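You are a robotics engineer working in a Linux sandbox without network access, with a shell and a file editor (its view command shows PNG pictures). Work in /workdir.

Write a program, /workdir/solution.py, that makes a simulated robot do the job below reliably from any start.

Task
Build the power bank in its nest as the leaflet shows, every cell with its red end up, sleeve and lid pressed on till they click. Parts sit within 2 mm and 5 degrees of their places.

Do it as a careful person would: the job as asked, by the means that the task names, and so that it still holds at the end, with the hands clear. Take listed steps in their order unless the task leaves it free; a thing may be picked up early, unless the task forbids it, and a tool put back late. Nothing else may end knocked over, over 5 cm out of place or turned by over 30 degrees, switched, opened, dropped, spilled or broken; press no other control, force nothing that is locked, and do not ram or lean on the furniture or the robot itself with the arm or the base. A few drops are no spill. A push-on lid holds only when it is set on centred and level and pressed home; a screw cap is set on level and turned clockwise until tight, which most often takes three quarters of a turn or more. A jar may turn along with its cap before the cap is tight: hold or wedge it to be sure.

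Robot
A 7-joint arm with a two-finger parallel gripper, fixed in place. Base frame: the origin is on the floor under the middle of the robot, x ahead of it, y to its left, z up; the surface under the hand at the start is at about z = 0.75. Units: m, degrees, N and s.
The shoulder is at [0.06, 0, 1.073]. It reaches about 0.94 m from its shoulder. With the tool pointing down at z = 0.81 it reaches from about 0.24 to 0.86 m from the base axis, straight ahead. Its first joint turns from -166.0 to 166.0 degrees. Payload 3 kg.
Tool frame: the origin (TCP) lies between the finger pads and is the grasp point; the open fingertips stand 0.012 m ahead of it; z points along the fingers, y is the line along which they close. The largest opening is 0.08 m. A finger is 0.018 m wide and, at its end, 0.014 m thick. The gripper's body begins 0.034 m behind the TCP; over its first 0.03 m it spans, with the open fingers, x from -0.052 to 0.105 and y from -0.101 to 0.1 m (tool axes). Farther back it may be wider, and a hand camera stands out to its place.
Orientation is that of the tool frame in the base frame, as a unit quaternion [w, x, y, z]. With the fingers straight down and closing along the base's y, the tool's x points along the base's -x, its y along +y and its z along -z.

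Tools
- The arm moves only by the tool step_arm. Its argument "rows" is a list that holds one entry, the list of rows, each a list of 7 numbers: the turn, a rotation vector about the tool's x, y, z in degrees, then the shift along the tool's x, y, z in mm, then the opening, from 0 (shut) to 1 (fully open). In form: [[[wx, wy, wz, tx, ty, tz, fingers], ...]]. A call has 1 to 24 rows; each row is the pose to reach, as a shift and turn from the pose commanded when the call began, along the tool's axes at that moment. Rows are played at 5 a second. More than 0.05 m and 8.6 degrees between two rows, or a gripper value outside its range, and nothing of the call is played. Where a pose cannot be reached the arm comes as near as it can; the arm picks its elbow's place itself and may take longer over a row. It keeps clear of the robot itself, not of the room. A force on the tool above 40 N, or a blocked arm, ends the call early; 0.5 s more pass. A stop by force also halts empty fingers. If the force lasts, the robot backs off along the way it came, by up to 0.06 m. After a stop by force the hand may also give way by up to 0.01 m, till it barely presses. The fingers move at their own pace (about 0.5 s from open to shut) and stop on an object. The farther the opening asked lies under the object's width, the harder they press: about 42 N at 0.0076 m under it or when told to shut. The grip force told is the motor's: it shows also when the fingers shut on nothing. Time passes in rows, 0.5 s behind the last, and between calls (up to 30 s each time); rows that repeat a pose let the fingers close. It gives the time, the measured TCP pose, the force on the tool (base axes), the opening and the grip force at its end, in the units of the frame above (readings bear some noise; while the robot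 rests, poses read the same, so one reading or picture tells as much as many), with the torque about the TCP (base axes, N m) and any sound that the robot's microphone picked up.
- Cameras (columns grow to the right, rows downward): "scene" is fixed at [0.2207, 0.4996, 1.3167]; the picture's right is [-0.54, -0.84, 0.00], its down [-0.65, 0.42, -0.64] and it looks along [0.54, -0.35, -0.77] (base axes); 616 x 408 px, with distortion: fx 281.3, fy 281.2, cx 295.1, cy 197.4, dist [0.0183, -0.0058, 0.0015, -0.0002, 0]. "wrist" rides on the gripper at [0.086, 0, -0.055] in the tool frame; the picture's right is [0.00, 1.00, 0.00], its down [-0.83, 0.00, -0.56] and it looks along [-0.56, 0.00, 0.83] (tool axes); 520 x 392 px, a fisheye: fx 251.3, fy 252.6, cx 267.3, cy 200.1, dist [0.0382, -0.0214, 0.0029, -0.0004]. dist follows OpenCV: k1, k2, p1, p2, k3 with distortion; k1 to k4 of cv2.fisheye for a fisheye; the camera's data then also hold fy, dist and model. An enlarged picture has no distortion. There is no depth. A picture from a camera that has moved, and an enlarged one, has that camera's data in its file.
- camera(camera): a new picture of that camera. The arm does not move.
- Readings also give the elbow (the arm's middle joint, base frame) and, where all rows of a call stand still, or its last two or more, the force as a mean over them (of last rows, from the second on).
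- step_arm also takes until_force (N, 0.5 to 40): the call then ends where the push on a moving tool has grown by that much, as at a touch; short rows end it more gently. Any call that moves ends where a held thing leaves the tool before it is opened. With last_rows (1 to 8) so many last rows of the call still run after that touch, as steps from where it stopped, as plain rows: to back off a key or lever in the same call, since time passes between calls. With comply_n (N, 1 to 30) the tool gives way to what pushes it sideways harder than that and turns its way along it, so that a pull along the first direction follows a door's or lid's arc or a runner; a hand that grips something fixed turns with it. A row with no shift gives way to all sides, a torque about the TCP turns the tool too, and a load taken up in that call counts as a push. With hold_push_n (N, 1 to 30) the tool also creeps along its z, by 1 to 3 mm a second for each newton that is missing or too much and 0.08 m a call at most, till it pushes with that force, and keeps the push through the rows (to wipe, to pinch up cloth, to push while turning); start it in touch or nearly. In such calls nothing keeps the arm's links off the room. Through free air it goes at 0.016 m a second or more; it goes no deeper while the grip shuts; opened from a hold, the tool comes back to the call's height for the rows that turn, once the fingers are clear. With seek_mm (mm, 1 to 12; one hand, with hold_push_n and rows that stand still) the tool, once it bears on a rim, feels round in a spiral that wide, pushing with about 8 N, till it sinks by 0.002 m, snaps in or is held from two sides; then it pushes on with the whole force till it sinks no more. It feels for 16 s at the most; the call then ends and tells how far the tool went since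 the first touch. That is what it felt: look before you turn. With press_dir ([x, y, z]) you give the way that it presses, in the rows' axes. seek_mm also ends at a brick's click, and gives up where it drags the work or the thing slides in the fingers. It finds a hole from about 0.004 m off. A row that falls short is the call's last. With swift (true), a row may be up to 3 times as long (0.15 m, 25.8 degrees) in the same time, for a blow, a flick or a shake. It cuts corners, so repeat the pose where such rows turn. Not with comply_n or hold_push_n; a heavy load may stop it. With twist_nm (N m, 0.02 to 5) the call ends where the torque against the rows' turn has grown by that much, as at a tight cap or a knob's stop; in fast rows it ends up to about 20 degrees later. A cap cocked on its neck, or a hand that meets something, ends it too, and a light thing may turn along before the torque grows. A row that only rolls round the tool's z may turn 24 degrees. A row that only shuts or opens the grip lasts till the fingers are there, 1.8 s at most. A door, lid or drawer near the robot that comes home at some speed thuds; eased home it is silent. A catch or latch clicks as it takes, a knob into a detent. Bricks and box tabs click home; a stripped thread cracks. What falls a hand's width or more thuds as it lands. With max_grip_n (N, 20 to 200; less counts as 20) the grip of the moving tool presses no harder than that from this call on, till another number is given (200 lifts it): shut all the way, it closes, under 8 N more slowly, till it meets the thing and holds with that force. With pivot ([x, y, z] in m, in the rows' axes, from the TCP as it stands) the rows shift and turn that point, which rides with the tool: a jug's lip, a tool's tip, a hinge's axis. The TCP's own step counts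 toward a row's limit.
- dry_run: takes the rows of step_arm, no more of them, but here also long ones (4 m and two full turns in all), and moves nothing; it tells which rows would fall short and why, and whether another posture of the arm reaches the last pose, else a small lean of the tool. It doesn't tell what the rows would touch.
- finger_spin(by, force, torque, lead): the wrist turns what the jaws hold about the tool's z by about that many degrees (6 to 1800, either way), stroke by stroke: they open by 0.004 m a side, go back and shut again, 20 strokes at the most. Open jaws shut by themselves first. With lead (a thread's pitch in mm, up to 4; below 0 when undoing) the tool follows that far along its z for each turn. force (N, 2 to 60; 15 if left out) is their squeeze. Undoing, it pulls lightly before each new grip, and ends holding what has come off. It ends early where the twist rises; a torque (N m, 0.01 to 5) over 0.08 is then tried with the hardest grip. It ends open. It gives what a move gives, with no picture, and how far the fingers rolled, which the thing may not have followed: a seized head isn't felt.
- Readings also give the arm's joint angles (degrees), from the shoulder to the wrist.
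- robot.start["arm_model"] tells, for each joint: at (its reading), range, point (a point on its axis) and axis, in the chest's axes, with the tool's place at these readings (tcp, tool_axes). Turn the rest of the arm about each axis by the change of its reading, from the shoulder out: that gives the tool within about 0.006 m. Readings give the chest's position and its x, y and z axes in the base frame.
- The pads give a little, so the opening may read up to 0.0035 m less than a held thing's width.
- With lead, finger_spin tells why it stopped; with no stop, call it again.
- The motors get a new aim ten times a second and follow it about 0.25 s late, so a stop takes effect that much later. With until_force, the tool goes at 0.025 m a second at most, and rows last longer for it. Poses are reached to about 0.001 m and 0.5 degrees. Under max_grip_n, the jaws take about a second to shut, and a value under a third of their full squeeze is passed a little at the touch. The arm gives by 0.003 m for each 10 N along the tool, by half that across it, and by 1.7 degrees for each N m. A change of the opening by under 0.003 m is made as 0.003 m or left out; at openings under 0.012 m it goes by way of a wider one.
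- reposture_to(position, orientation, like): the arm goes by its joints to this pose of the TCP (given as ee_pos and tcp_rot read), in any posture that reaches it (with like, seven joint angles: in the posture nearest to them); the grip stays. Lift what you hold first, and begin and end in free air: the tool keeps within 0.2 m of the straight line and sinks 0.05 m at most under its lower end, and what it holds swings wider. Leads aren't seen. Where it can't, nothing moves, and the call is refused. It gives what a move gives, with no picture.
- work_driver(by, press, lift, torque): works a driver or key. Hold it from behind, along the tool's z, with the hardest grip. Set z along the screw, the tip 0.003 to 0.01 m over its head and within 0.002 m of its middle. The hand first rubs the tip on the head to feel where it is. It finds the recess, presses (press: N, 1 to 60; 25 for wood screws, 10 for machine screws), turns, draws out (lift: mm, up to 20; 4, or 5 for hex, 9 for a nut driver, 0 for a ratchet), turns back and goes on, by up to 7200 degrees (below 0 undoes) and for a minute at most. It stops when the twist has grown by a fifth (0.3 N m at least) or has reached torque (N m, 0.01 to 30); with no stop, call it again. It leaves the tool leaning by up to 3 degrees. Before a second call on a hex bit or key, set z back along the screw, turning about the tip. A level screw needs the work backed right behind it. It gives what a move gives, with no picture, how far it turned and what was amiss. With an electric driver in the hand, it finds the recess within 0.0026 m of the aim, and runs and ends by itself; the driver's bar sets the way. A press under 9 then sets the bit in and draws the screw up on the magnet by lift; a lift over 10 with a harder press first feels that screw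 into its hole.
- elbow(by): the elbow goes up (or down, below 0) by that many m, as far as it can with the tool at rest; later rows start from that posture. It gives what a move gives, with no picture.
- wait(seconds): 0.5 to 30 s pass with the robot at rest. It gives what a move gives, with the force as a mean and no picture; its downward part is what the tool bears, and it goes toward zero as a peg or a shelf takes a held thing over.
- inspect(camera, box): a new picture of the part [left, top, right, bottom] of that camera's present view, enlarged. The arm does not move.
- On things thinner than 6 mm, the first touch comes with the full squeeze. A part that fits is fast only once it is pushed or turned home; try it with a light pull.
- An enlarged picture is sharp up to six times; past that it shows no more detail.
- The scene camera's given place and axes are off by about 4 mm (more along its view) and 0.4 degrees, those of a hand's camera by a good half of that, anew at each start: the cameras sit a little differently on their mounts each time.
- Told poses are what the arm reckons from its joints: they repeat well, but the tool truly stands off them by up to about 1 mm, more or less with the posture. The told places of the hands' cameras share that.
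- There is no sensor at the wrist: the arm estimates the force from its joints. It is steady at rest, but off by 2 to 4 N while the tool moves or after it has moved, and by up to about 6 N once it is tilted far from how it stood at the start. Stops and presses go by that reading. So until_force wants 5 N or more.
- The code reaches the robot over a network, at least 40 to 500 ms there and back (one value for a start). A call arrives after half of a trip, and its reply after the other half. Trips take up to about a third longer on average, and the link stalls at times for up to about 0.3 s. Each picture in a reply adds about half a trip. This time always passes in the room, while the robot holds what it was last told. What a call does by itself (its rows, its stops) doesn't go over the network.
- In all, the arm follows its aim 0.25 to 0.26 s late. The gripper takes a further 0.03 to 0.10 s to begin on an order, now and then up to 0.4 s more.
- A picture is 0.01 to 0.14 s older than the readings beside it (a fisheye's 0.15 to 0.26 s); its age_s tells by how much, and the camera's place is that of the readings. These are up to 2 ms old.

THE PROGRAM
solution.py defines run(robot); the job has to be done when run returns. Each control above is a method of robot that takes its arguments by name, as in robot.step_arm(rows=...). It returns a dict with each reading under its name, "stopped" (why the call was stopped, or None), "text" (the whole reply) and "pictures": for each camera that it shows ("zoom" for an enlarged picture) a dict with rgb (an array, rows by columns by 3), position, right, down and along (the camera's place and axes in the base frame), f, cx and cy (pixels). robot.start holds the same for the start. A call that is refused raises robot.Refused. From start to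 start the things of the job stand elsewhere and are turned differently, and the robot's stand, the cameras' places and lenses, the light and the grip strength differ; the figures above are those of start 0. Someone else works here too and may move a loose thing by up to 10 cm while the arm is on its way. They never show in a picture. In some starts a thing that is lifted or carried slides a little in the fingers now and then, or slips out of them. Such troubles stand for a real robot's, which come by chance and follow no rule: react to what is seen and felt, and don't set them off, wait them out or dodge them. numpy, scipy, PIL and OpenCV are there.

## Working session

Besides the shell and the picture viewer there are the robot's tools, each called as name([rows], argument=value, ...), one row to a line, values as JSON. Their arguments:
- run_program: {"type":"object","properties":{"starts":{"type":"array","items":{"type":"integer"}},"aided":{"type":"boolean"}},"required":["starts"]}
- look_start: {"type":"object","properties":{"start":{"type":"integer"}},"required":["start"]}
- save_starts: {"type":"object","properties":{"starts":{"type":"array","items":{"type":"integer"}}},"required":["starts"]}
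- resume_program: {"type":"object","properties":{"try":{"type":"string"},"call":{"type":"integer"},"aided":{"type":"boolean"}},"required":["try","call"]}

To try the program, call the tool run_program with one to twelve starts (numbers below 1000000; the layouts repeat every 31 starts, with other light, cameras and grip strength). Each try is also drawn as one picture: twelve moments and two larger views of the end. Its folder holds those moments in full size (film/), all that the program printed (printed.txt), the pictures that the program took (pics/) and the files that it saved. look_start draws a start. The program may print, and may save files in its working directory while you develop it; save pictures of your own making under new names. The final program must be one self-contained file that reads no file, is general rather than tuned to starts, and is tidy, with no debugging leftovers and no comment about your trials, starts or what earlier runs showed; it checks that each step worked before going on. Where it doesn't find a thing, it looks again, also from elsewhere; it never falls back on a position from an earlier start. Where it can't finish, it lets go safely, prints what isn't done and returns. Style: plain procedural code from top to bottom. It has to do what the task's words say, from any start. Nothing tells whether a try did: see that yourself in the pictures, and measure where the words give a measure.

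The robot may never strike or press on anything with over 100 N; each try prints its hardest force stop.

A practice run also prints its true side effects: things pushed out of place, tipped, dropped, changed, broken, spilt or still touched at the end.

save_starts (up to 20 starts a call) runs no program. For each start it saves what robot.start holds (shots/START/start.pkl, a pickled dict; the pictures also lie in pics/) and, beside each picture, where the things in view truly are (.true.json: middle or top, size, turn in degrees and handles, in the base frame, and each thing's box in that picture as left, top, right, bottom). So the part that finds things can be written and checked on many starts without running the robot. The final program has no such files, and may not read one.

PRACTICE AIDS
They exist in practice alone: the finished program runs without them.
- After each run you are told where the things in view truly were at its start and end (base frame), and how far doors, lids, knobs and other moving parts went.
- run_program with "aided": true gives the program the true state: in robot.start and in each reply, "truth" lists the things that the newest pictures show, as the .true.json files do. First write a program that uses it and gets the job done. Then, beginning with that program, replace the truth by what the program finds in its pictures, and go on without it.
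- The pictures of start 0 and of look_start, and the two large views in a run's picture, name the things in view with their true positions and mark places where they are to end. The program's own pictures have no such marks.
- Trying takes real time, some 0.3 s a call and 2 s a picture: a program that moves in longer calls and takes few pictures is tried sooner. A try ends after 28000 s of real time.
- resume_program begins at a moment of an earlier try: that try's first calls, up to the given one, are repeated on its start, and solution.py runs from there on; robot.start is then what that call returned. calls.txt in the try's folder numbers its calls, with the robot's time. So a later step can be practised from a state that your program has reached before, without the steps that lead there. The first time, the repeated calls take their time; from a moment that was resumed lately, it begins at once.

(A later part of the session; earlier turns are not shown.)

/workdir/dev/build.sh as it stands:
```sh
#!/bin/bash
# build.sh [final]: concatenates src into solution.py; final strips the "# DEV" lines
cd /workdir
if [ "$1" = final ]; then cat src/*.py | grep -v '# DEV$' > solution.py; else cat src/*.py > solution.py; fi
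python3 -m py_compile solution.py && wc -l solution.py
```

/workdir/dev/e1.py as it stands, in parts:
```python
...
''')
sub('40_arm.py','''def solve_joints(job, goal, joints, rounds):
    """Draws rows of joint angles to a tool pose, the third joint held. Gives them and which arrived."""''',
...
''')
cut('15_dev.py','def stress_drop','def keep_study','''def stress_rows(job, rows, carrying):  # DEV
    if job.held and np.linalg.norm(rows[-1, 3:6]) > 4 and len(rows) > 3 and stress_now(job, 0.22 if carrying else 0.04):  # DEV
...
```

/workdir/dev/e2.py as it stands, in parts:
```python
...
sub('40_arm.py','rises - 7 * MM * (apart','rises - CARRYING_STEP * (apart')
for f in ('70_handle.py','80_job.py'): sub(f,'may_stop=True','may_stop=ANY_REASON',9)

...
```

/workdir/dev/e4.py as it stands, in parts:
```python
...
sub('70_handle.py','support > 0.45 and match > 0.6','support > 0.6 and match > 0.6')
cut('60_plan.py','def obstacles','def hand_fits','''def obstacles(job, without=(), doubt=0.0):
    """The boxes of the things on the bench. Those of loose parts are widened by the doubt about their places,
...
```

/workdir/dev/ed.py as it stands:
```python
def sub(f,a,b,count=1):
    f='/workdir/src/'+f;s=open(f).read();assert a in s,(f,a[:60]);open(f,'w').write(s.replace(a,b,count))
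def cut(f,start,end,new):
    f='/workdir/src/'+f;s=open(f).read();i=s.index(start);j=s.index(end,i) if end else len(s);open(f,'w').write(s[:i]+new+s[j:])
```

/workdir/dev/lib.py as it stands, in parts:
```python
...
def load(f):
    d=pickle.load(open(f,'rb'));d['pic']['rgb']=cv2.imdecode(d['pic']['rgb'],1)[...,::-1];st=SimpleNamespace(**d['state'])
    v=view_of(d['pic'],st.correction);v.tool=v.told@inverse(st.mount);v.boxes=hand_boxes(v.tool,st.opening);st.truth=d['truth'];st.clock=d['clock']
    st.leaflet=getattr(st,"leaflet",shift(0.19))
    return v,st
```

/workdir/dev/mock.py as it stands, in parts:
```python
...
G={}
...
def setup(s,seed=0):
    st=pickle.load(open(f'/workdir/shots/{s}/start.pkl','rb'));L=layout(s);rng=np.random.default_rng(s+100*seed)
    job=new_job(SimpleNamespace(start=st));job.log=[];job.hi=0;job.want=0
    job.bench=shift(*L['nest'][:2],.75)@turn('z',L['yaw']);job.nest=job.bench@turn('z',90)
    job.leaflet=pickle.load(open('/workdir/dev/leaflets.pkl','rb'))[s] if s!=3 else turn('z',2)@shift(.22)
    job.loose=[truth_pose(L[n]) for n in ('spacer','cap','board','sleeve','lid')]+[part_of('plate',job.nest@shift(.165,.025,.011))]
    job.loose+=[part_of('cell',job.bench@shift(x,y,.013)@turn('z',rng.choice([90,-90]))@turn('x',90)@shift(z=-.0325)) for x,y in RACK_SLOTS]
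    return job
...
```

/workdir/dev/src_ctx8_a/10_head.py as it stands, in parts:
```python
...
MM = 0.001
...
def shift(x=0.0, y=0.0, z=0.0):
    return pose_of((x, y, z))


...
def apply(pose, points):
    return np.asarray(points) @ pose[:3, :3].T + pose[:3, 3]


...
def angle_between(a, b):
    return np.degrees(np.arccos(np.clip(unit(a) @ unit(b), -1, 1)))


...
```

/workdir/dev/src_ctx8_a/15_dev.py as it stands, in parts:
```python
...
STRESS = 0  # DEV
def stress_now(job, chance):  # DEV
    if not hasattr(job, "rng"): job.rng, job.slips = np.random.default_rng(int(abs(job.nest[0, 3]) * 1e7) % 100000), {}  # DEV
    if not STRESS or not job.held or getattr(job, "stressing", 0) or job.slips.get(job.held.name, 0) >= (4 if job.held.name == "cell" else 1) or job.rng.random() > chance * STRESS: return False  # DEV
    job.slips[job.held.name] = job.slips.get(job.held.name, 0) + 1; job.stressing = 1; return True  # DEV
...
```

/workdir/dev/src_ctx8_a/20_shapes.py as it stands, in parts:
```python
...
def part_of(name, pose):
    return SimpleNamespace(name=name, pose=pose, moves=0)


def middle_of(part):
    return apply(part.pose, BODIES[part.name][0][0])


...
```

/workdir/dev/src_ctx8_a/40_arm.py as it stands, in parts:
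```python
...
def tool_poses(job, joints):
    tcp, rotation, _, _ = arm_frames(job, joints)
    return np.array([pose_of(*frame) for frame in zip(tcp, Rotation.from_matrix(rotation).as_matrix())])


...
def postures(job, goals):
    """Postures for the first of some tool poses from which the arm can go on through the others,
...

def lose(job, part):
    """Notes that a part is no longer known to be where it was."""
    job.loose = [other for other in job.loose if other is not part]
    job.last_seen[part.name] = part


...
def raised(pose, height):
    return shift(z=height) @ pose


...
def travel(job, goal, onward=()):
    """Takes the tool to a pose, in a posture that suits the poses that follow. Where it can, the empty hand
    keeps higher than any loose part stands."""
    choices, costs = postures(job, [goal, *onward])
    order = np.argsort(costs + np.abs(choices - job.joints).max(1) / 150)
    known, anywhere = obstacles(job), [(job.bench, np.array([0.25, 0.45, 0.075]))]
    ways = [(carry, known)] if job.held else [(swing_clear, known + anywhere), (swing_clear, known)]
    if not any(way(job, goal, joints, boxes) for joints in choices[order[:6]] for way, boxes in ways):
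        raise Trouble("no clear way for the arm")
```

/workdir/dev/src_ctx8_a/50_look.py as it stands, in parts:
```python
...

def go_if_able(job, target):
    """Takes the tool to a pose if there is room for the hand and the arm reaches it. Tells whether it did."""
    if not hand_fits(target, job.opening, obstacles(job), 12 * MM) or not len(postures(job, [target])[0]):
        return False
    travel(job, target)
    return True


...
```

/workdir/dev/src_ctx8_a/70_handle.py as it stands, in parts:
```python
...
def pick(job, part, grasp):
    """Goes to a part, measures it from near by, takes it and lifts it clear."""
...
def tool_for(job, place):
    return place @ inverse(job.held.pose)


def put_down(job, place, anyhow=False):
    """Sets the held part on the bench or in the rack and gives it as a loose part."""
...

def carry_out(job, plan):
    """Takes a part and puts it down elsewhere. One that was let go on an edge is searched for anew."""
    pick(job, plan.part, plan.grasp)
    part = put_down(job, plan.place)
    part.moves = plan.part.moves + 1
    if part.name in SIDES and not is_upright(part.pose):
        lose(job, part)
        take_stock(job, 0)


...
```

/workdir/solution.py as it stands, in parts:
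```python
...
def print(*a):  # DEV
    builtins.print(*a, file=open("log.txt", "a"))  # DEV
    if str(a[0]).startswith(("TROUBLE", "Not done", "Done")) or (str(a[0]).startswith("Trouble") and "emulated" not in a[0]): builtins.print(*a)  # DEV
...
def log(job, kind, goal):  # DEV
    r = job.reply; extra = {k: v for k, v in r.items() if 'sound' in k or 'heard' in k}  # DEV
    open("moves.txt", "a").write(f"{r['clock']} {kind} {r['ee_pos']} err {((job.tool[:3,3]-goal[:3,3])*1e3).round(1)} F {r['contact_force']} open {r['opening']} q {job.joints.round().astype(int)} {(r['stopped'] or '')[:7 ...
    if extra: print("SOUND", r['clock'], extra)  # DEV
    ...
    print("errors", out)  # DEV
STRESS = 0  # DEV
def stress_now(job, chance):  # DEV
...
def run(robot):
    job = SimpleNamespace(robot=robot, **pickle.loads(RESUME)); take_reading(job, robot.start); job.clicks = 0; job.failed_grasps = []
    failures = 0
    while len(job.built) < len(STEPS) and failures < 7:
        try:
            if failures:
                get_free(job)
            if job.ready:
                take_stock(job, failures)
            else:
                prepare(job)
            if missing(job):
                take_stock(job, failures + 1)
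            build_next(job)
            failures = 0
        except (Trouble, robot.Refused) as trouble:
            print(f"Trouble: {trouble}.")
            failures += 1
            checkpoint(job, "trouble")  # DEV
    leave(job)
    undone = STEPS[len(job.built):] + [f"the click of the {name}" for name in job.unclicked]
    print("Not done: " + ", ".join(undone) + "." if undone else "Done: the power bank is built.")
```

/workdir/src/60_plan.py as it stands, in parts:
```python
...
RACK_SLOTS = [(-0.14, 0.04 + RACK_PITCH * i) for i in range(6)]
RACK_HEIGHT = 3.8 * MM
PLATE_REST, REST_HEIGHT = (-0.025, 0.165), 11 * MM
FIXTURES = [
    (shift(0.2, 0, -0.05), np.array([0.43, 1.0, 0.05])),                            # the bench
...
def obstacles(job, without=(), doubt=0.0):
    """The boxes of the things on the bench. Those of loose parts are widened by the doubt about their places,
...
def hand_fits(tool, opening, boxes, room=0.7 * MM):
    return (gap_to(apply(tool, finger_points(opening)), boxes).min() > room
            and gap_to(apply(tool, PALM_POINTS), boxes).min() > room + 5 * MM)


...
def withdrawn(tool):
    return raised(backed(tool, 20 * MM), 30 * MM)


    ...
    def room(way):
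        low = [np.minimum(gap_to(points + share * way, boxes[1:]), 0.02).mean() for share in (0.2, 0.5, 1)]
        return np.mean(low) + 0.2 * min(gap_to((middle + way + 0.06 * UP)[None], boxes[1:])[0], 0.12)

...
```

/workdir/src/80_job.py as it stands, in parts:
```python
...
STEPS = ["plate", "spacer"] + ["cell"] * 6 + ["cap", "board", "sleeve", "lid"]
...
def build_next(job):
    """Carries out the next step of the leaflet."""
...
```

```bash
cd /workdir; rm -rf dev/src_ctx8_a; cp -r src dev/src_ctx8_b; dev/build.sh; sed -i 's/^STRESS = 0/STRESS = 1/' solution.py; grep -n "^STRESS" solution.py; df -h /workdir | tail -1
```

```text
2256 solution.py
103:STRESS = 1  # DEV
/dev/vda        252G  6.3G   75G   8% /
```

run_program(starts=[256,257,258,259,260,261,262,263], aided=true)

```text
start 256: the program ran to its end; ended at 3236 s after 1707 calls; force stops 0; side effects: pb cell5 on the floor; picture: runs/026_start256/film.png
truly, at the start (base frame, m): contact plate middle [0.74, 0.35, 0.762], turned -90.0 degrees; cell spacer middle [0.851, 0.072, 0.76], turned 77.0 degrees; battery cell middle [0.625, 0.395, 0.763], turned -90.0 degrees; battery cell middle [0.625, 0.361, 0.763], turned -90.0 degrees; battery cell middle [0.625, 0.327, 0.763], turned -90.0 degrees; battery cell middle [0.625, 0.293, 0.763], turned -90.0 degrees; battery cell middle [0.625, 0.259, 0.763], turned -90.0 degrees; battery cell middle [0.625, 0.225, 0.763], turned -90.0 degrees; contact cap middle [0.798, -0.062, 0.756], turned 21.0 degrees; socket board middle [0.817, 0.306, 0.758], turned -93.0 degrees; metal sleeve middle [0.735, 0.04, 0.776], turned -138.0 degrees; power bank lid middle [0.599, -0.039, 0.755], turned -63.0 degrees
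truly, at the end (base frame, m): contact plate middle [0.766, 0.185, 0.76], turned -90.0 degrees; cell spacer middle [0.765, 0.185, 0.771], turned 90.0 degrees; battery cell middle [0.776, 0.207, 0.793], turned 27.0 degrees; battery cell middle [0.754, 0.185, 0.793], turned -169.0 degrees; battery cell middle [0.775, 0.185, 0.793], turned -169.0 degrees; battery cell middle [0.754, 0.163, 0.793], turned -73.0 degrees; battery cell middle [0.776, 0.163, 0.793], turned 173.0 degrees; battery cell middle [0.15, 0.467, 0.009], turned -134.0 degrees; contact cap middle [0.798, -0.062, 0.756], turned 21.0 degrees; socket board middle [0.625, 0.103, 0.758], turned 101.0 degrees; metal sleeve middle [0.735, 0.04, 0.776], turned -138.0 degrees; power bank lid middle [0.599, -0.039, 0.755], turned -63.0 degrees; power bank foot middle [0.765, 0.185, 0.762], turned -90.0 degrees; leaflet middle [1.026, 0.207, 0.883], turned -83.0 degrees
TROUBLE (stress) plate [-10.  68.  33.] z [ 0. -0.  1.] 141.4
TROUBLE (stress) board [ 5. 72. 30.] z [0.1 0.1 1. ] 262.7
TROUBLE (stress) spacer [ 73. -95.  20.] z [0. 0. 1.] 444.0
Trouble: the spacer slipped out of the fingers.
TROUBLE (stress) cell [-166.   18.   44.] z [ 0.7  0.7 -0. ] 629.7
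TROUBLE (stress) cell [-145.    4.   43.] z [-0.1  1.   0. ] 694.3
TROUBLE (stress) cell [-29. -27.  49.] z [0.1 0.3 0.9] 769.4
TROUBLE (stress) cell [-30. -49.  51.] z [0.  0.6 0.8] 887.3
Trouble: the cell slipped out of the fingers.
Trouble: no cell is to be seen.
Trouble: no cell is to be seen.
Trouble: no cell is to be seen.
Trouble: no cell is to be seen.
Trouble: no cell is to be seen.
Trouble: no cell is to be seen.
Trouble: no cell is to be seen.
Not done: cell, cap, board, sleeve, lid.

start 257: the program ran to its end; ended at 1960 s after 1100 calls; force stops 0; side effects: none; picture: runs/026_start257/film.png
truly, at the start (base frame, m): contact plate middle [0.64, 0.35, 0.762], turned -90.0 degrees; cell spacer middle [0.782, 0.28, 0.76], turned 18.0 degrees; battery cell middle [0.525, 0.396, 0.763], turned -90.0 degrees; battery cell middle [0.525, 0.361, 0.763], turned -90.0 degrees; battery cell middle [0.525, 0.327, 0.763], turned -90.0 degrees; battery cell middle [0.525, 0.294, 0.763], turned -90.0 degrees; battery cell middle [0.525, 0.259, 0.763], turned -90.0 degrees; battery cell middle [0.525, 0.226, 0.763], turned -90.0 degrees; contact cap middle [0.518, 0.111, 0.756], turned 177.0 degrees; socket board middle [0.606, 0.038, 0.758], turned -64.0 degrees; metal sleeve middle [0.5, -0.086, 0.777], turned 126.0 degrees; power bank lid middle [0.687, -0.065, 0.755], turned 117.0 degrees; power bank foot middle [0.665, 0.185, 0.762], turned -90.0 degrees
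truly, at the end (base frame, m): socket board middle [0.666, 0.185, 0.836], turned -90.0 degrees; metal sleeve middle [0.665, 0.186, 0.804], turned -89.0 degrees; power bank lid middle [0.665, 0.186, 0.84], turned 91.0 degrees; power bank foot middle [0.665, 0.186, 0.762], turned -90.0 degrees; leaflet middle [0.974, 0.171, 0.883], turned -80.0 degrees
TROUBLE (stress) plate [-19. 117.  26.] z [-0. -0.  1.] 149.9
TROUBLE (stress) spacer [31. 25. 31.] z [-0. -0.  1.] 289.6
TROUBLE (stress) cell [-173.   41.   43.] z [1. 0. 0.] 432.7
TROUBLE (stress) cell [-96.  17.  69.] z [-1.   0.3 -0.1] 553.7
TROUBLE (stress) cell [-118.   74.   43.] z [-1. -0.  0.] 619.4
TROUBLE (stress) cell [-108.   74.   38.] z [-1.  0.  0.] 691.6
TROUBLE (stress) board [ -59. -147.   25.] z [-0.  0.  1.] 1505.8
TROUBLE (stress) sleeve [ -60. -173.   25.] z [0.2 0.1 1. ] 1643.0
Trouble: the sleeve is not where it was.
TROUBLE (stress) lid [  22. -249.   25.] z [-0.  0.  1.] 1846.0
Done: the power bank is built.

start 258: the program ran to its end; ended at 3179 s after 1634 calls; force stops 0; side effects: pb cell3 on the floor; picture: runs/026_start258/film.png
truly, at the start (base frame, m): contact plate middle [0.64, 0.5, 0.762], turned -90.0 degrees; cell spacer middle [0.701, 0.597, 0.76], turned -45.0 degrees; battery cell middle [0.525, 0.546, 0.763], turned -90.0 degrees; battery cell middle [0.525, 0.511, 0.763], turned -90.0 degrees; battery cell middle [0.525, 0.477, 0.763], turned -90.0 degrees; battery cell middle [0.525, 0.444, 0.763], turned -90.0 degrees; battery cell middle [0.525, 0.409, 0.763], turned -90.0 degrees; battery cell middle [0.525, 0.376, 0.763], turned -90.0 degrees; contact cap middle [0.662, 0.201, 0.756], turned -74.0 degrees; socket board middle [0.75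, 0.427, 0.758], turned 37.0 degrees; metal sleeve middle [0.557, 0.204, 0.776], turned -108.0 degrees; power bank lid middle [0.553, 0.111, 0.755], turned -179.0 degrees; power bank foot middle [0.665, 0.335, 0.762], turned -90.0 degrees
truly, at the end (base frame, m): cell spacer middle [0.665, 0.336, 0.771], turned 90.0 degrees; battery cell middle [0.655, 0.314, 0.793], turned 72.0 degrees; battery cell middle [0.676, 0.336, 0.793], turned -151.0 degrees; battery cell middle [0.654, 0.336, 0.793], turned -61.0 degrees; battery cell middle [0.676, 0.358, 0.793], turned -147.0 degrees; battery cell middle [0.655, 0.358, 0.793], turned 8.0 degrees; contact cap middle [0.687, 0.136, 0.756], turned -168.0 degrees; socket board middle [0.75, 0.427, 0.758], turned 37.0 degrees; metal sleeve middle [0.558, 0.199, 0.777], turned -107.0 degrees; power bank lid middle [0.553, 0.111, 0.755], turned -179.0 degrees; power bank foot middle [0.665, 0.336, 0.762], turned -90.0 degrees; leaflet middle [0.991, 0.336, 0.883], turned -88.0 degrees
TROUBLE (stress) spacer [ 17. -82.  31.] z [ 0. -0.  1.] 320.1
Trouble: the cell slipped out of the fingers.
TROUBLE (stress) cell [-153.  109.   39.] z [ 0.2 -1.   0. ] 759.0
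Trouble: the cell slipped out of the fingers.
TROUBLE (stress) cell [-108.  176.   32.] z [-1. -0.  0.] 1333.1
TROUBLE (stress) cell [-173.  210.   33.] z [ 1.  0. -0.] 1739.8
TROUBLE (stress) cell [-167.  185.   29.] z [ 0.7  0.7 -0. ] 1909.0
Trouble: no cell is to be seen.
Trouble: no cell is to be seen.
Trouble: no cell is to be seen.
Trouble: no cell is to be seen.
Trouble: no cell is to be seen.
Trouble: no cell is to be seen.
Trouble: no cell is to be seen.
Not done: cell, cap, board, sleeve, lid.

start 259: the program ran to its end; ended at 2072 s after 1025 calls; force stops 0; side effects: none; picture: runs/026_start259/film.png
truly, at the start (base frame, m): contact plate middle [0.69, 0.45, 0.762], turned -90.0 degrees; cell spacer middle [0.798, 0.425, 0.76], turned 111.0 degrees; battery cell middle [0.575, 0.496, 0.763], turned -90.0 degrees; battery cell middle [0.575, 0.461, 0.763], turned -90.0 degrees; battery cell middle [0.575, 0.427, 0.763], turned -90.0 degrees; battery cell middle [0.575, 0.394, 0.763], turned -90.0 degrees; battery cell middle [0.575, 0.359, 0.763], turned -90.0 degrees; battery cell middle [0.575, 0.326, 0.763], turned -90.0 degrees; contact cap middle [0.806, 0.172, 0.756], turned 98.0 degrees; socket board middle [0.692, 0.147, 0.758], turned -61.0 degrees; metal sleeve middle [0.557, 0.222, 0.776], turned 148.0 degrees; power bank lid middle [0.593, 0.094, 0.755], turned 91.0 degrees; charger box middle [0.56, -0.143, 0.786], turned -87.0 degrees; charger box middle [0.622, -0.143, 0.786], turned -83.0 degrees; charger box middle [0.684, -0.143, 0.786], turned -86.0 degrees; counter display middle [0.69, -0.23, 0.762], turned -90.0 degrees
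truly, at the end (base frame, m): socket board middle [0.715, 0.286, 0.836], turned -90.0 degrees; metal sleeve middle [0.715, 0.286, 0.804], turned -90.0 degrees; power bank lid middle [0.715, 0.286, 0.84], turned 90.0 degrees; power bank foot middle [0.715, 0.286, 0.762], turned -90.0 degrees; leaflet middle [0.99, 0.306, 0.883], turned -91.0 degrees
TROUBLE (stress) spacer [ 81. 123.  25.] z [ 0. -0.  1.] 220.6
TROUBLE (stress) cell [-172.   40.   38.] z [ 1. -0.  0.] 418.9
TROUBLE (stress) cell [-121.   73.   43.] z [-1.  0. -0.] 536.7
TROUBLE (stress) cell [-140.   76.   45.] z [-0.3  1.  -0. ] 708.1
TROUBLE (stress) cell [-57. -26.  27.] z [-0.3  0.8  0.5] 837.6
TROUBLE (stress) cap [ 7. -8. 93.] z [-0.  0.  1.] 1599.1
TROUBLE (stress) sleeve [ 1. -0. 76.] z [-0.  0.  1.] 1863.1
Done: the power bank is built.

start 260: the program ran to its end; ended at 3498 s after 1555 calls; force stops 0; side effects: pb cell5 on the floor; picture: runs/026_start260/film.png
truly, at the start (base frame, m): contact plate middle [0.69, 0.45, 0.762], turned -90.0 degrees; cell spacer middle [0.75, 0.169, 0.76], turned -152.0 degrees; battery cell middle [0.575, 0.496, 0.763], turned -90.0 degrees; battery cell middle [0.575, 0.461, 0.763], turned -90.0 degrees; battery cell middle [0.575, 0.427, 0.763], turned -90.0 degrees; battery cell middle [0.575, 0.394, 0.763], turned -90.0 degrees; battery cell middle [0.575, 0.359, 0.763], turned -90.0 degrees; battery cell middle [0.575, 0.326, 0.763], turned -90.0 degrees; contact cap middle [0.822, 0.265, 0.756], turned -180.0 degrees; socket board middle [0.763, 0.397, 0.758], turned 85.0 degrees; metal sleeve middle [0.554, 0.102, 0.776], turned 65.0 degrees; power bank lid middle [0.719, 0.069, 0.755], turned -162.0 degrees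; power bank foot middle [0.715, 0.285, 0.762], turned -90.0 degrees
truly, at the end (base frame, m): cell spacer middle [0.715, 0.285, 0.771], turned -90.0 degrees; battery cell middle [0.726, 0.307, 0.793], turned 12.0 degrees; battery cell middle [0.704, 0.285, 0.793], turned -146.0 degrees; battery cell middle [0.726, 0.286, 0.793], turned 13.0 degrees; battery cell middle [0.704, 0.263, 0.793], turned 7.0 degrees; battery cell middle [0.726, 0.263, 0.793], turned -145.0 degrees; contact cap middle [0.822, 0.265, 0.756], turned -180.0 degrees; socket board middle [0.763, 0.397, 0.758], turned 85.0 degrees; metal sleeve middle [0.554, 0.101, 0.777], turned 66.0 degrees; power bank lid middle [0.719, 0.069, 0.755], turned -162.0 degrees; phone back middle [0.7, 0.756, 0.786], turned -90.0 degrees; phone chassis middle [0.7, 0.756, 0.782], turned -90.0 degrees; leaflet middle [0.993, 0.766, 0.883], turned -90.0 degrees; power bank foot middle [0.715, 0.285, 0.762], turned -90.0 degrees; scrap tray middle [0.77, 0.901, 0.76], turned -90.0 degrees
TROUBLE (stress) cell [-126.   22.   43.] z [-0.8  0.6  0. ] 304.2
Trouble: the cell slipped out of the fingers.
TROUBLE (stress) cell [-59.  22.  29.] z [-0.6  0.8  0.3] 1207.3
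Trouble: the cell slipped out of the fingers.
TROUBLE (stress) cell [-123.   74.   14.] z [-1. -0. -0.] 1632.5
TROUBLE (stress) cell [11. -0. 53.] z [ 0. -0.  1.] 1866.4
Trouble: no cell is to be seen.
Trouble: no cell is to be seen.
Trouble: no cell is to be seen.
Trouble: no cell is to be seen.
Trouble: no cell is to be seen.
Trouble: no cell is to be seen.
Trouble: no cell is to be seen.
Not done: cell, cap, board, sleeve, lid.

start 261: the program ran to its end; ended at 2248 s after 1231 calls; force stops 0; side effects: none; picture: runs/026_start261/film.png
truly, at the start (base frame, m): contact plate middle [0.64, 0.35, 0.762], turned -90.0 degrees; cell spacer middle [0.598, 0.484, 0.76], turned -157.0 degrees; battery cell middle [0.525, 0.395, 0.763], turned -90.0 degrees; battery cell middle [0.525, 0.361, 0.763], turned -90.0 degrees; battery cell middle [0.525, 0.327, 0.763], turned -90.0 degrees; battery cell middle [0.525, 0.293, 0.763], turned -90.0 degrees; battery cell middle [0.525, 0.259, 0.763], turned -90.0 degrees; battery cell middle [0.525, 0.225, 0.763], turned -90.0 degrees; contact cap middle [0.69, 0.059, 0.756], turned 77.0 degrees; socket board middle [0.702, -0.033, 0.758], turned -164.0 degrees; metal sleeve middle [0.579, 0.05, 0.776], turned 162.0 degrees; power bank lid middle [0.473, 0.047, 0.755], turned -91.0 degrees; power bank foot middle [0.665, 0.185, 0.762], turned -90.0 degrees
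truly, at the end (base frame, m): socket board middle [0.666, 0.186, 0.836], turned -90.0 degrees; metal sleeve middle [0.665, 0.185, 0.804], turned -90.0 degrees; power bank lid middle [0.665, 0.185, 0.84], turned 90.0 degrees; power bank foot middle [0.665, 0.185, 0.762], turned -90.0 degrees; leaflet middle [0.952, 0.188, 0.883], turned -107.0 degrees
TROUBLE (stress) plate [-21. 136.  26.] z [-0. -0.  1.] 144.1
TROUBLE (stress) cell [-123.   40.   15.] z [-1.  0. -0.] 355.1
Trouble: the cell slipped out of the fingers.
TROUBLE (stress) cell [-172.  101.   43.] z [ 1.   0.2 -0. ] 594.4
Trouble: the cell slipped out of the fingers.
Trouble: the fingers met something on the way to the cell.
Trouble: the fingers met something on the way to the cell.
TROUBLE (stress) cell [-123.  107.   38.] z [-1. -0. -0.] 943.0
TROUBLE (stress) cell [-124.  109.   36.] z [-1. -0.  0.] 1011.7
TROUBLE (stress) sleeve [ -97. -171.   50.] z [ 0.3  1.  -0. ] 1471.7
Trouble: the cell slipped out of the fingers.
Trouble: the cell is not where it was.
TROUBLE (stress) cap [ 14. -72.  95.] z [0. 0. 1.] 1820.2
TROUBLE (stress) board [  32. -189.   17.] z [0. 0. 1.] 1939.5
Done: the power bank is built.

start 262: the program ran to its end; ended at 1860 s after 1063 calls; force stops 0; side effects: none; picture: runs/026_start262/film.png
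truly, at the start (base frame, m): contact plate middle [0.69, 0.4, 0.762], turned -90.0 degrees; cell spacer middle [0.692, 0.533, 0.76], turned -8.0 degrees; battery cell middle [0.575, 0.446, 0.763], turned -90.0 degrees; battery cell middle [0.575, 0.411, 0.763], turned -90.0 degrees; battery cell middle [0.575, 0.377, 0.763], turned -90.0 degrees; battery cell middle [0.575, 0.344, 0.763], turned -90.0 degrees; battery cell middle [0.575, 0.309, 0.763], turned -90.0 degrees; battery cell middle [0.572, 0.276, 0.763], turned -90.0 degrees; contact cap middle [0.8, 0.249, 0.756], turned 118.0 degrees; socket board middle [0.813, 0.148, 0.758], turned -91.0 degrees; metal sleeve middle [0.778, 0.037, 0.776], turned -98.0 degrees; power bank lid middle [0.579, 0.084, 0.755], turned 61.0 degrees; charger box middle [0.56, -0.193, 0.786], turned -87.0 degrees; charger box middle [0.622, -0.193, 0.786], turned -83.0 degrees; charger box middle [0.684, -0.193, 0.786], turned -86.0 degrees; charger box middle [0.746, -0.193, 0.786], turned -93.0 degrees
truly, at the end (base frame, m): socket board middle [0.715, 0.235, 0.836], turned -90.0 degrees; metal sleeve middle [0.715, 0.236, 0.804], turned -90.0 degrees; power bank lid middle [0.715, 0.236, 0.84], turned 90.0 degrees; power bank foot middle [0.715, 0.236, 0.762], turned -90.0 degrees; leaflet middle [0.961, 0.264, 0.883], turned -88.0 degrees
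TROUBLE (stress) cap [77.  1. 31.] z [0. 0. 1.] 139.8
TROUBLE (stress) spacer [-22. 281.  25.] z [0. 0. 1.] 318.7
Trouble: the spacer slipped out of the fingers.
TROUBLE (stress) cell [-118.   74.   43.] z [-1.  0.  0.] 632.7
TROUBLE (stress) cell [-106.   89.   28.] z [-1.  0. -0.] 698.6
TROUBLE (stress) cell [-80.  21.  53.] z [-0.8  0.6 -0. ] 808.2
TROUBLE (stress) cell [-83.   0.  57.] z [-0.9  0.5 -0.1] 923.5
TROUBLE (stress) lid [-122. -139.   26.] z [0. 0. 1.] 1751.5
Done: the power bank is built.

start 263: the program ran to its end; ended at 3340 s after 1545 calls; force stops 0; side effects: none; picture: runs/026_start263/film.png
truly, at the start (base frame, m): contact plate middle [0.69, 0.4, 0.762], turned -90.0 degrees; cell spacer middle [0.78, 0.385, 0.76], turned -179.0 degrees; battery cell middle [0.575, 0.445, 0.763], turned -90.0 degrees; battery cell middle [0.575, 0.411, 0.763], turned -90.0 degrees; battery cell middle [0.575, 0.377, 0.763], turned -90.0 degrees; battery cell middle [0.575, 0.343, 0.763], turned -90.0 degrees; battery cell middle [0.575, 0.309, 0.763], turned -90.0 degrees; battery cell middle [0.575, 0.275, 0.763], turned -90.0 degrees; contact cap middle [0.566, 0.195, 0.756], turned 53.0 degrees; socket board middle [0.528, 0.004, 0.758], turned 16.0 degrees; metal sleeve middle [0.576, 0.097, 0.776], turned 86.0 degrees; power bank lid middle [0.743, 0.042, 0.755], turned 70.0 degrees
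truly, at the end (base frame, m): socket board middle [0.715, 0.236, 0.836], turned 89.0 degrees; metal sleeve middle [0.715, 0.235, 0.804], turned -91.0 degrees; power bank lid middle [0.715, 0.235, 0.84], turned 90.0 degrees; power bank foot middle [0.715, 0.235, 0.762], turned -90.0 degrees; leaflet middle [0.968, 0.247, 0.883], turned -86.0 degrees
TROUBLE (stress) plate [ 0.  0. 34.] z [ 0. -0.  1.] 154.5
TROUBLE (stress) spacer [ 3.  7. 32.] z [ 0. -0.  1.] 311.1
TROUBLE (stress) cell [-69. -24.  31.] z [-0.6  0.8  0.1] 519.6
TROUBLE (stress) cell [-19.  14.  49.] z [0.  0.2 1. ] 650.9
TROUBLE (stress) cell [-114.   32.   38.] z [-1.   0.1 -0. ] 773.6
Trouble: the fingers met something on the way to the cell.
Trouble: the fingers met something on the way to the cell.
TROUBLE (stress) cell [-123.   74.   20.] z [-1. -0. -0.] 1370.1
Trouble: the cap is not where it was.
TROUBLE (stress) cap [ 1. -1. 66.] z [-0. -0.  1.] 2907.8
TROUBLE (stress) sleeve [ 0.  0. 70.] z [0. 0. 1.] 3147.5
Done: the power bank is built.
```

```bash
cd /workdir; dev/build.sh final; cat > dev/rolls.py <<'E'
# every cell drop: where (bench frame), kind of move, where it was found next
import glob,re,sys,pickle,numpy as np
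np.set_printoptions(precision=2,suppress=True)
rows=[]
for R in sorted(sum([glob.glob(f'/workdir/runs/{p}*') for p in sys.argv[1:]],[])):
    try: L=open(R+'/log.txt').read().split('\n')
    except Exception: continue
    lost=0
    for i,l in enumerate(L):
        if not l.startswith('Trouble: the cell slipped'): continue
        t=float(L[i+1].split()[-1]);st=pickle.load(open(f'{R}/c{t:06.1f}.pkl','rb'))
        B=np.linalg.inv(st['bench']);p=B@st['last_seen']['cell'].pose;m=p[:3,3]+p[:3,2]*.0325
        j=next(k for k in range(i+2,len(L)) if L[k].startswith('====='))
        f=next((x for x in L[i:j] if x.startswith('found cell')),None)
        mv=[x for x in L[:i] if x.startswith('move')][-1].split()[2]
        if f: e=(B@np.r_[[float(v) for v in f.split('[')[1].split(']')[0].split()],1])[:3];s=f'end {(e*1e3).round()[:2]} rolled {np.linalg.norm((e-m)[:2])*1e3:.0f}'
        else: s='LOST'
        print(R[-12:],'art ' if 'emul' in l else 'REAL',mv[0],(m*1e3).round(),p[:3,2].round(1),s)
E
python dev/rolls.py 015 016 017 024 026 | awk '/LOST/ || $NF>70'; python dev/rolls.py 015 016 017 024 026 | wc -l;  python dev/rolls.py 015 016 017 024 026 | grep -c REAL
```

```text
2176 solution.py
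016_start216 REAL T [-115.   14.   49.] [-0.9  0.5 -0.1] LOST
017_start232 REAL T [-96.  69.  46.] [-0.7  0.7  0.1] end [-65. 136.] rolled 74
024_start248 art  T [-36.  -2. 126.] [-0.1  0.4  0.9] LOST
024_start250 art  T [-114.   64.   44.] [-0.9  0.5 -0. ] end [-64. 135.] rolled 87
024_start253 art  T [ 12.  -1. 126.] [0. 0. 1.] end [ 25. 139.] rolled 140
024_start254 art  F [-148.   40.   44.] [ 0. -1. -0.] LOST
024_start254 art  T [-90.  32.  64.] [-0.8  0.6  0.2] end [-46. 107.] rolled 87
026_start256 art  T [-24. -18.  80.] [0.1 0.3 0.9] end [-112.   57.] rolled 115
026_start256 REAL T [-55. -29.  51.] [-0.1  0.8  0.6] end [-157.   74.] rolled 145
026_start258 REAL F [-156.   40.   35.] [-1.  0. -0.] end [-144.  -86.] rolled 127
026_start258 art  F [-148.   77.   40.] [ 0.2 -1.   0. ] LOST
026_start260 art  F [-153.   40.   44.] [-0.8  0.6  0. ] LOST
026_start260 REAL F [-156.   40.   43.] [-1. -0.  0.] end [-202. -121.] rolled 168
026_start261 REAL T [-131.   24.   51.] [-1.   0.2 -0.1] end [-116.  -81.] rolled 106
026_start263 art  T [-19.  20.  81.] [0.  0.2 1. ] end [-114.    4.] rolled 96
026_start263 art  T [-147.   35.   37.] [-1.   0.1 -0. ] LOST
89
33
```

```bash
cd /workdir/dev; cat > /tmp/e.py <<'E'
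from ed import *
sub('60_plan.py','''RACK_HEIGHT = 3.8 * MM
''','''RACK_HEIGHT = 3.8 * MM
BEHIND_RACK = (-0.07, 0.14, 0.043)
''')
sub('70_handle.py','''def carry_out(job, plan):
    """Takes a part and puts it down elsewhere. One that was let go on an edge is searched for anew."""
    pick(job, plan.part, plan.grasp)
''','''def turn_behind_rack(job, place):
    """Turns the held cell end for end with the rack between it and the bench's edge, if there is room."""
    poses = job.tool @ job.held.pose, place
    tools = [tool_for(job, shift(*apply(job.bench, BEHIND_RACK) - middle_of(part_of("cell", pose))) @ pose)
             for pose in poses]
    if all(hand_fits(tool, job.opening, obstacles(job), 5 * MM) and len(postures(job, [tool])[0]) for tool in tools):
        travel(job, tools[0])
        travel(job, tools[1])


def carry_out(job, plan):
    """Takes a part and puts it down elsewhere. One that was let go on an edge is searched for anew."""
    pick(job, plan.part, plan.grasp)
    if plan.part.name == "cell" and angle_between(plan.part.pose[:3, 2], plan.place[:3, 2]) > 135:
        job.turning = True  # DEV
        turn_behind_rack(job, plan.place)
''')
sub('70_handle.py','''    part = put_down(job, plan.place)
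''','''    part = put_down(job, plan.place)
    job.turning = False  # DEV
''')
sub('15_dev.py','''    if not STRESS or not job.held or''','''    if STRESS == 2:  # DEV
        if not (job.held and job.held.name == "cell" and job.held.width > 0.05 and getattr(job, "turning", 0) and chance > 0.1 and job.slips.get("cell", 0) < 6 and job.rng.random() < 0.3): return False  # DEV
        job.slips["cell"] = job.slips.get("cell", 0) + 1; job.stressing = 1; job.turning = False; return True  # DEV
    if not STRESS or not job.held or''')
E
PYTHONPATH=. python /tmp/e.py; cat mock.py | head -60
```

```text
# kinematics-only run of the planner on the saved layouts
import sys,os,time,json
os.environ['OMP_NUM_THREADS']='1';os.environ['OPENBLAS_NUM_THREADS']='1'
import glob,pickle,numpy as np
from kin import layout
G={}
for f in sorted(glob.glob('/workdir/src/*.py')):
    exec(compile(''.join(l if not l.rstrip().endswith('# DEV') else '\n' for l in open(f)),f,'exec'),G)
globals().update({k:v for k,v in G.items() if not k.startswith('__')})
def truth_pose(t):
    n = {'battery cell': 'cell'}.get(t['name'], t['name'].split()[-1])
    P = shift(*t['centre']) @ turn('z', t['yaw'])
    if t['tilt'] > 45: P = P @ turn('x', 90)
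    return part_of(n, P @ shift(z=-t['size'][2] / 2))
def setup(s,seed=0):
    st=pickle.load(open(f'/workdir/shots/{s}/start.pkl','rb'));L=layout(s);rng=np.random.default_rng(s+100*seed)
    job=new_job(SimpleNamespace(start=st));job.log=[];job.hi=0;job.want=0
    job.bench=shift(*L['nest'][:2],.75)@turn('z',L['yaw']);job.nest=job.bench@turn('z',90)
    job.leaflet=pickle.load(open('/workdir/dev/leaflets.pkl','rb'))[s] if s!=3 else turn('z',2)@shift(.22)
    job.loose=[truth_pose(L[n]) for n in ('spacer','cap','board','sleeve','lid')]+[part_of('plate',job.nest@shift(.165,.025,.011))]
    job.loose+=[part_of('cell',job.bench@shift(x,y,.013)@turn('z',rng.choice([90,-90]))@turn('x',90)@shift(z=-.0325)) for x,y in RACK_SLOTS]
    return job
def m_move(job,goal,*a,via=(),**k):
    for p in via: m_move(job,p)
    way=vector_of(inverse(job.aim)@goal)
    for t in np.linspace(0,1,4 if distance(job.aim,goal)>.02 else 2)[1:]:
        q,ok=solve_joints(job,job.aim@step_of(way*t),job.joints[None],14);job.joints=q[0]
    if not ok[0]: job.log.append('SHORT')
    job.aim=job.tool=goal
    if job.held: job.hi=max(job.hi,apply(job.tool@job.held.pose,points_of(job.held.name))[:,2].min()-.75)
    return False
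def m_swing(job,goal,joints): job.aim=job.tool=goal;job.joints=joints;m_move(job,goal)
def m_fingers(job,o): job.fingers=o;job.opening=o if o>0 else job.want
op=G['pick']
def m_pick(job,part,grasp):
    job.want=grasp.width-MM;job.hi=0;job.log.append(f"{part.name[:3]}{'' if grasp.cost<1 else '~%.0f'%grasp.cost}");op(job,part,grasp)
def m_insert(job,mouth,seat,entry,clear):
    h=release_height(job,seat);m_move(job,raised(tool_for(job,seat),entry+.007));m_move(job,raised(tool_for(job,seat),h));job.log[-1]+=f'>{h*1e3:.0f}^{job.hi*100:.0f}'
def m_press(job,part):
    G['move']=lambda *a,**k:m_move(*a,**k) or 'guard' in k
    touch_top(job,part,part.pose);G['move']=m_move;m_move(job,raised(job.aim,.056));job.clicks=1
def m_find(job,part):
    across = shift(*0.7 * (part.pose - camera_now(job).pose)[:2, 3], 15 * MM)
    if part.name != "cell" and not go_if_able(job, across @ job.aim): job.log.append('1view')
    return True
nop=lambda *a,**k:True
G.update(move=m_move,move_exactly=m_move,swing=m_swing,set_fingers=m_fingers,pick=m_pick,insert=m_insert,look=nop,measure=nop,measure_held=nop,look_at_nest=nop,find_in_nest=m_find,press_home=m_press)
if __name__=='__main__':
  for s in map(int,sys.argv[1:]):
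    job=setup(s);t=time.time()
    try:
        for n in STEPS: build_next(job)
        leave(job)
    except Trouble as e: job.log.append(f'FAIL {n}: {e}')
    print(s,f'{time.time()-t:.0f}s',' '.join(job.log),flush=True)
```

```bash
cd /workdir/dev; cat > t38.py <<'E'
from mock import *
oc=G['carry_out'];ot=G['travel']
def tr(job,goal,onward=()):
    a=job.aim;q=job.joints.copy();job.hi=0;ot(job,goal,onward)
    if job.held and getattr(job,'rec',None) is not None: job.rec.append(f"{np.abs(job.joints-q).max():.0f}^{job.hi*1e3:.0f}")
def co(job,plan):
    flip=plan.part.name=='cell' and angle_between(plan.part.pose[:3,2],plan.place[:3,2])>135
    job.rec=[] if flip else None;oc(job,plan)
    if flip: job.out.append('/'.join(job.rec))
    job.rec=None
G.update(travel=tr,carry_out=co)
for s in map(int,sys.argv[1:]):
    job=setup(s,1);job.out=[]
    try:
        for n in STEPS[:8]: build_next(job)
    except Trouble as e: job.out.append(f'FAIL {n}: {e}')
    print(s,' '.join(job.out),'SHORT'*('SHORT' in job.log),flush=True)
E
(timeout 560 python t38.py $(seq 0 2 30) > /tmp/m1.txt &  timeout 560 python t38.py $(seq 1 2 30) > /tmp/m2.txt; wait); cat /tmp/m1.txt /tmp/m2.txt | sort -n
```

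```text
0 21^36/163^35/34^36 8^35/163^35/318^36 8^35/163^35/317^35 SHORT
1 31^36/164^35/35^36 17^35/164^35/30^35 10^35/164^35/25^35 
2 27^36/161^35/29^36 22^36/161^35/26^36 10^35/161^35/22^35 
3 26^36/163^35/29^36 21^35/163^36/34^36 17^35/144^36/21^35 8^35/163^35/317^35 SHORT
4 19^36/161^35/22^36 10^35/161^34/22^34 8^35/161^34/18^34 
5 32^36/165^35/36^36 8^35/165^35/22^35 
6 18^36/162^35/317^36 12^35/162^35/316^36 7^35/162^35/314^36 8^35/162^35/314^35 SHORT
7 27^36/130^36/23^36 11^35/159^35/311^36 
8 29^36/163^35/32^36 13^35/163^35/16^35 8^34/163^35/21^35 
9 17^36/160^35/20^36 9^35/160^35/11^35 
10 8^35/163^35/318^36 SHORT
11 32^36/143^36/29^45 27^36/164^35/30^36 17^35/164^35/30^35 
12 31^36/164^35/35^36 27^36/164^35/30^36 
13 24^36/160^36/27^36 21^36/160^35/23^36 13^35/160^35/16^35 9^35/160^35/16^35 
```

```bash
cd /workdir/dev; cat > /tmp/e.py <<'E'
from ed import *
sub('40_arm.py','''def lose(job, part):''','''def next_postures(job, goals):
    """The same postures, in an order that also counts how far the arm is from each."""
    choices, costs = postures(job, goals)
    return choices[np.argsort(costs + np.abs(choices - job.joints).max(1) / 150)]


def lose(job, part):''')
sub('40_arm.py','''    choices, costs = postures(job, [goal, *onward])
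    order = np.argsort(costs + np.abs(choices - job.joints).max(1) / 150)
''','''    choices = next_postures(job, [goal, *onward])[:6]
''')
sub('40_arm.py','''for joints in choices[order[:6]] for''','''for joints in choices for''')
cut('70_handle.py','''def turn_behind_rack(job, place):''','''def carry_out(job, plan):''','''def turn_behind_rack(job, place):
    """Turns the held cell most of the way to how it is to lie, with the rack between it and the bench's edge."""
    spot, tool = apply(job.bench, BEHIND_RACK), tool_for(job, place)
    for end in next_postures(job, [raised(tool, 30 * MM), tool, withdrawn(tool)])[:1]:
        stops = tool_poses(job, np.linspace(job.joints, end, 11)[[1, -2]])
        stops = [shift(*spot - middle_of(part_of("cell", stop @ job.held.pose))) @ stop for stop in stops]
        if all(has_room_at(job, stop, 5 * MM) for stop in stops):
            for stop in stops:
                travel(job, stop)


''')
sub('50_look.py','''def go_if_able(job, target):
    """Takes the tool to a pose if there is room for the hand and the arm reaches it. Tells whether it did."""
    if not hand_fits(target, job.opening, obstacles(job), 12 * MM) or not len(postures(job, [target])[0]):
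        return False''','''def has_room_at(job, target, room):
    """Whether there is room for the hand at a pose and the arm reaches it."""
    return hand_fits(target, job.opening, obstacles(job), room) and len(postures(job, [target])[0]) > 0


def go_if_able(job, target):
    """Takes the tool to a pose if it can go there. Tells whether it did."""
    if not has_room_at(job, target, 12 * MM):
        return False''')
E
PYTHONPATH=. python /tmp/e.py; (timeout 570 python t38.py 0 3 6 10 14 16 18 20 > /tmp/m1.txt &  timeout 570 python t38.py 7 11 25 15 17 19 21 23 > /tmp/m2.txt; wait); cat /tmp/m1.txt /tmp/m2.txt | sort -n
```

```text
0 22^35/136^35/34^35 24^34/128^34/12^35 26^35/128^34/8^35 
3 26^36/136^35/30^36 22^35/136^35/34^35 15^35/122^36/26^35 26^35/128^34/8^35 
6 20^35/126^35/21^36 23^35/126^35/15^35 24^35/126^34/9^35 26^35/126^34/9^35 
7 26^36/112^36/34^36 23^35/124^35/14^35 
10 24^35/128^34/12^35 
11 32^36/115^36/29^45 27^36/136^35/31^36 17^35/136^35/30^35 
14 28^36/135^35/32^36 16^35/135^35/27^35 12^34/135^34/23^35 10^35/135^34/21^35 
15 20^35/135^35/24^35 12^34/135^34/23^35 
16 28^36/135^35/32^36 24^36/135^35/28^36 12^34/135^34/23^35 
17 27^36/135^35/30^36 19^35/134^35/20^36 23^34/125^35/15^35 25^34/125^34/9^34 
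18 28^36/115^36/38^67 12^35/135^34/23^35 10^35/135^34/21^35 
19 28^36/135^35/32^36 
21 22^36/102^35/57^67 20^35/134^35/19^35 22^35/134^35/15^35 24^35/134^34/10^35 
25 11^36/144^36/30^36 12^36/144^36/25^36 15^35/144^36/25^35 18^35/144^34/13^35 26^35/144^34/17^35 
```

```bash
cd /workdir; dev/build.sh; sed -i 's/^STRESS = 0/STRESS = 2/; s/while len(job.built) < len(STEPS) and failures < 7/while len(job.built) < 8 and failures < 4/' solution.py; grep -n "^STRESS\|while len(job.built)" solution.py
```

```text
2285 solution.py
103:STRESS = 2  # DEV
2267:    while len(job.built) < 8 and failures < 4:
```

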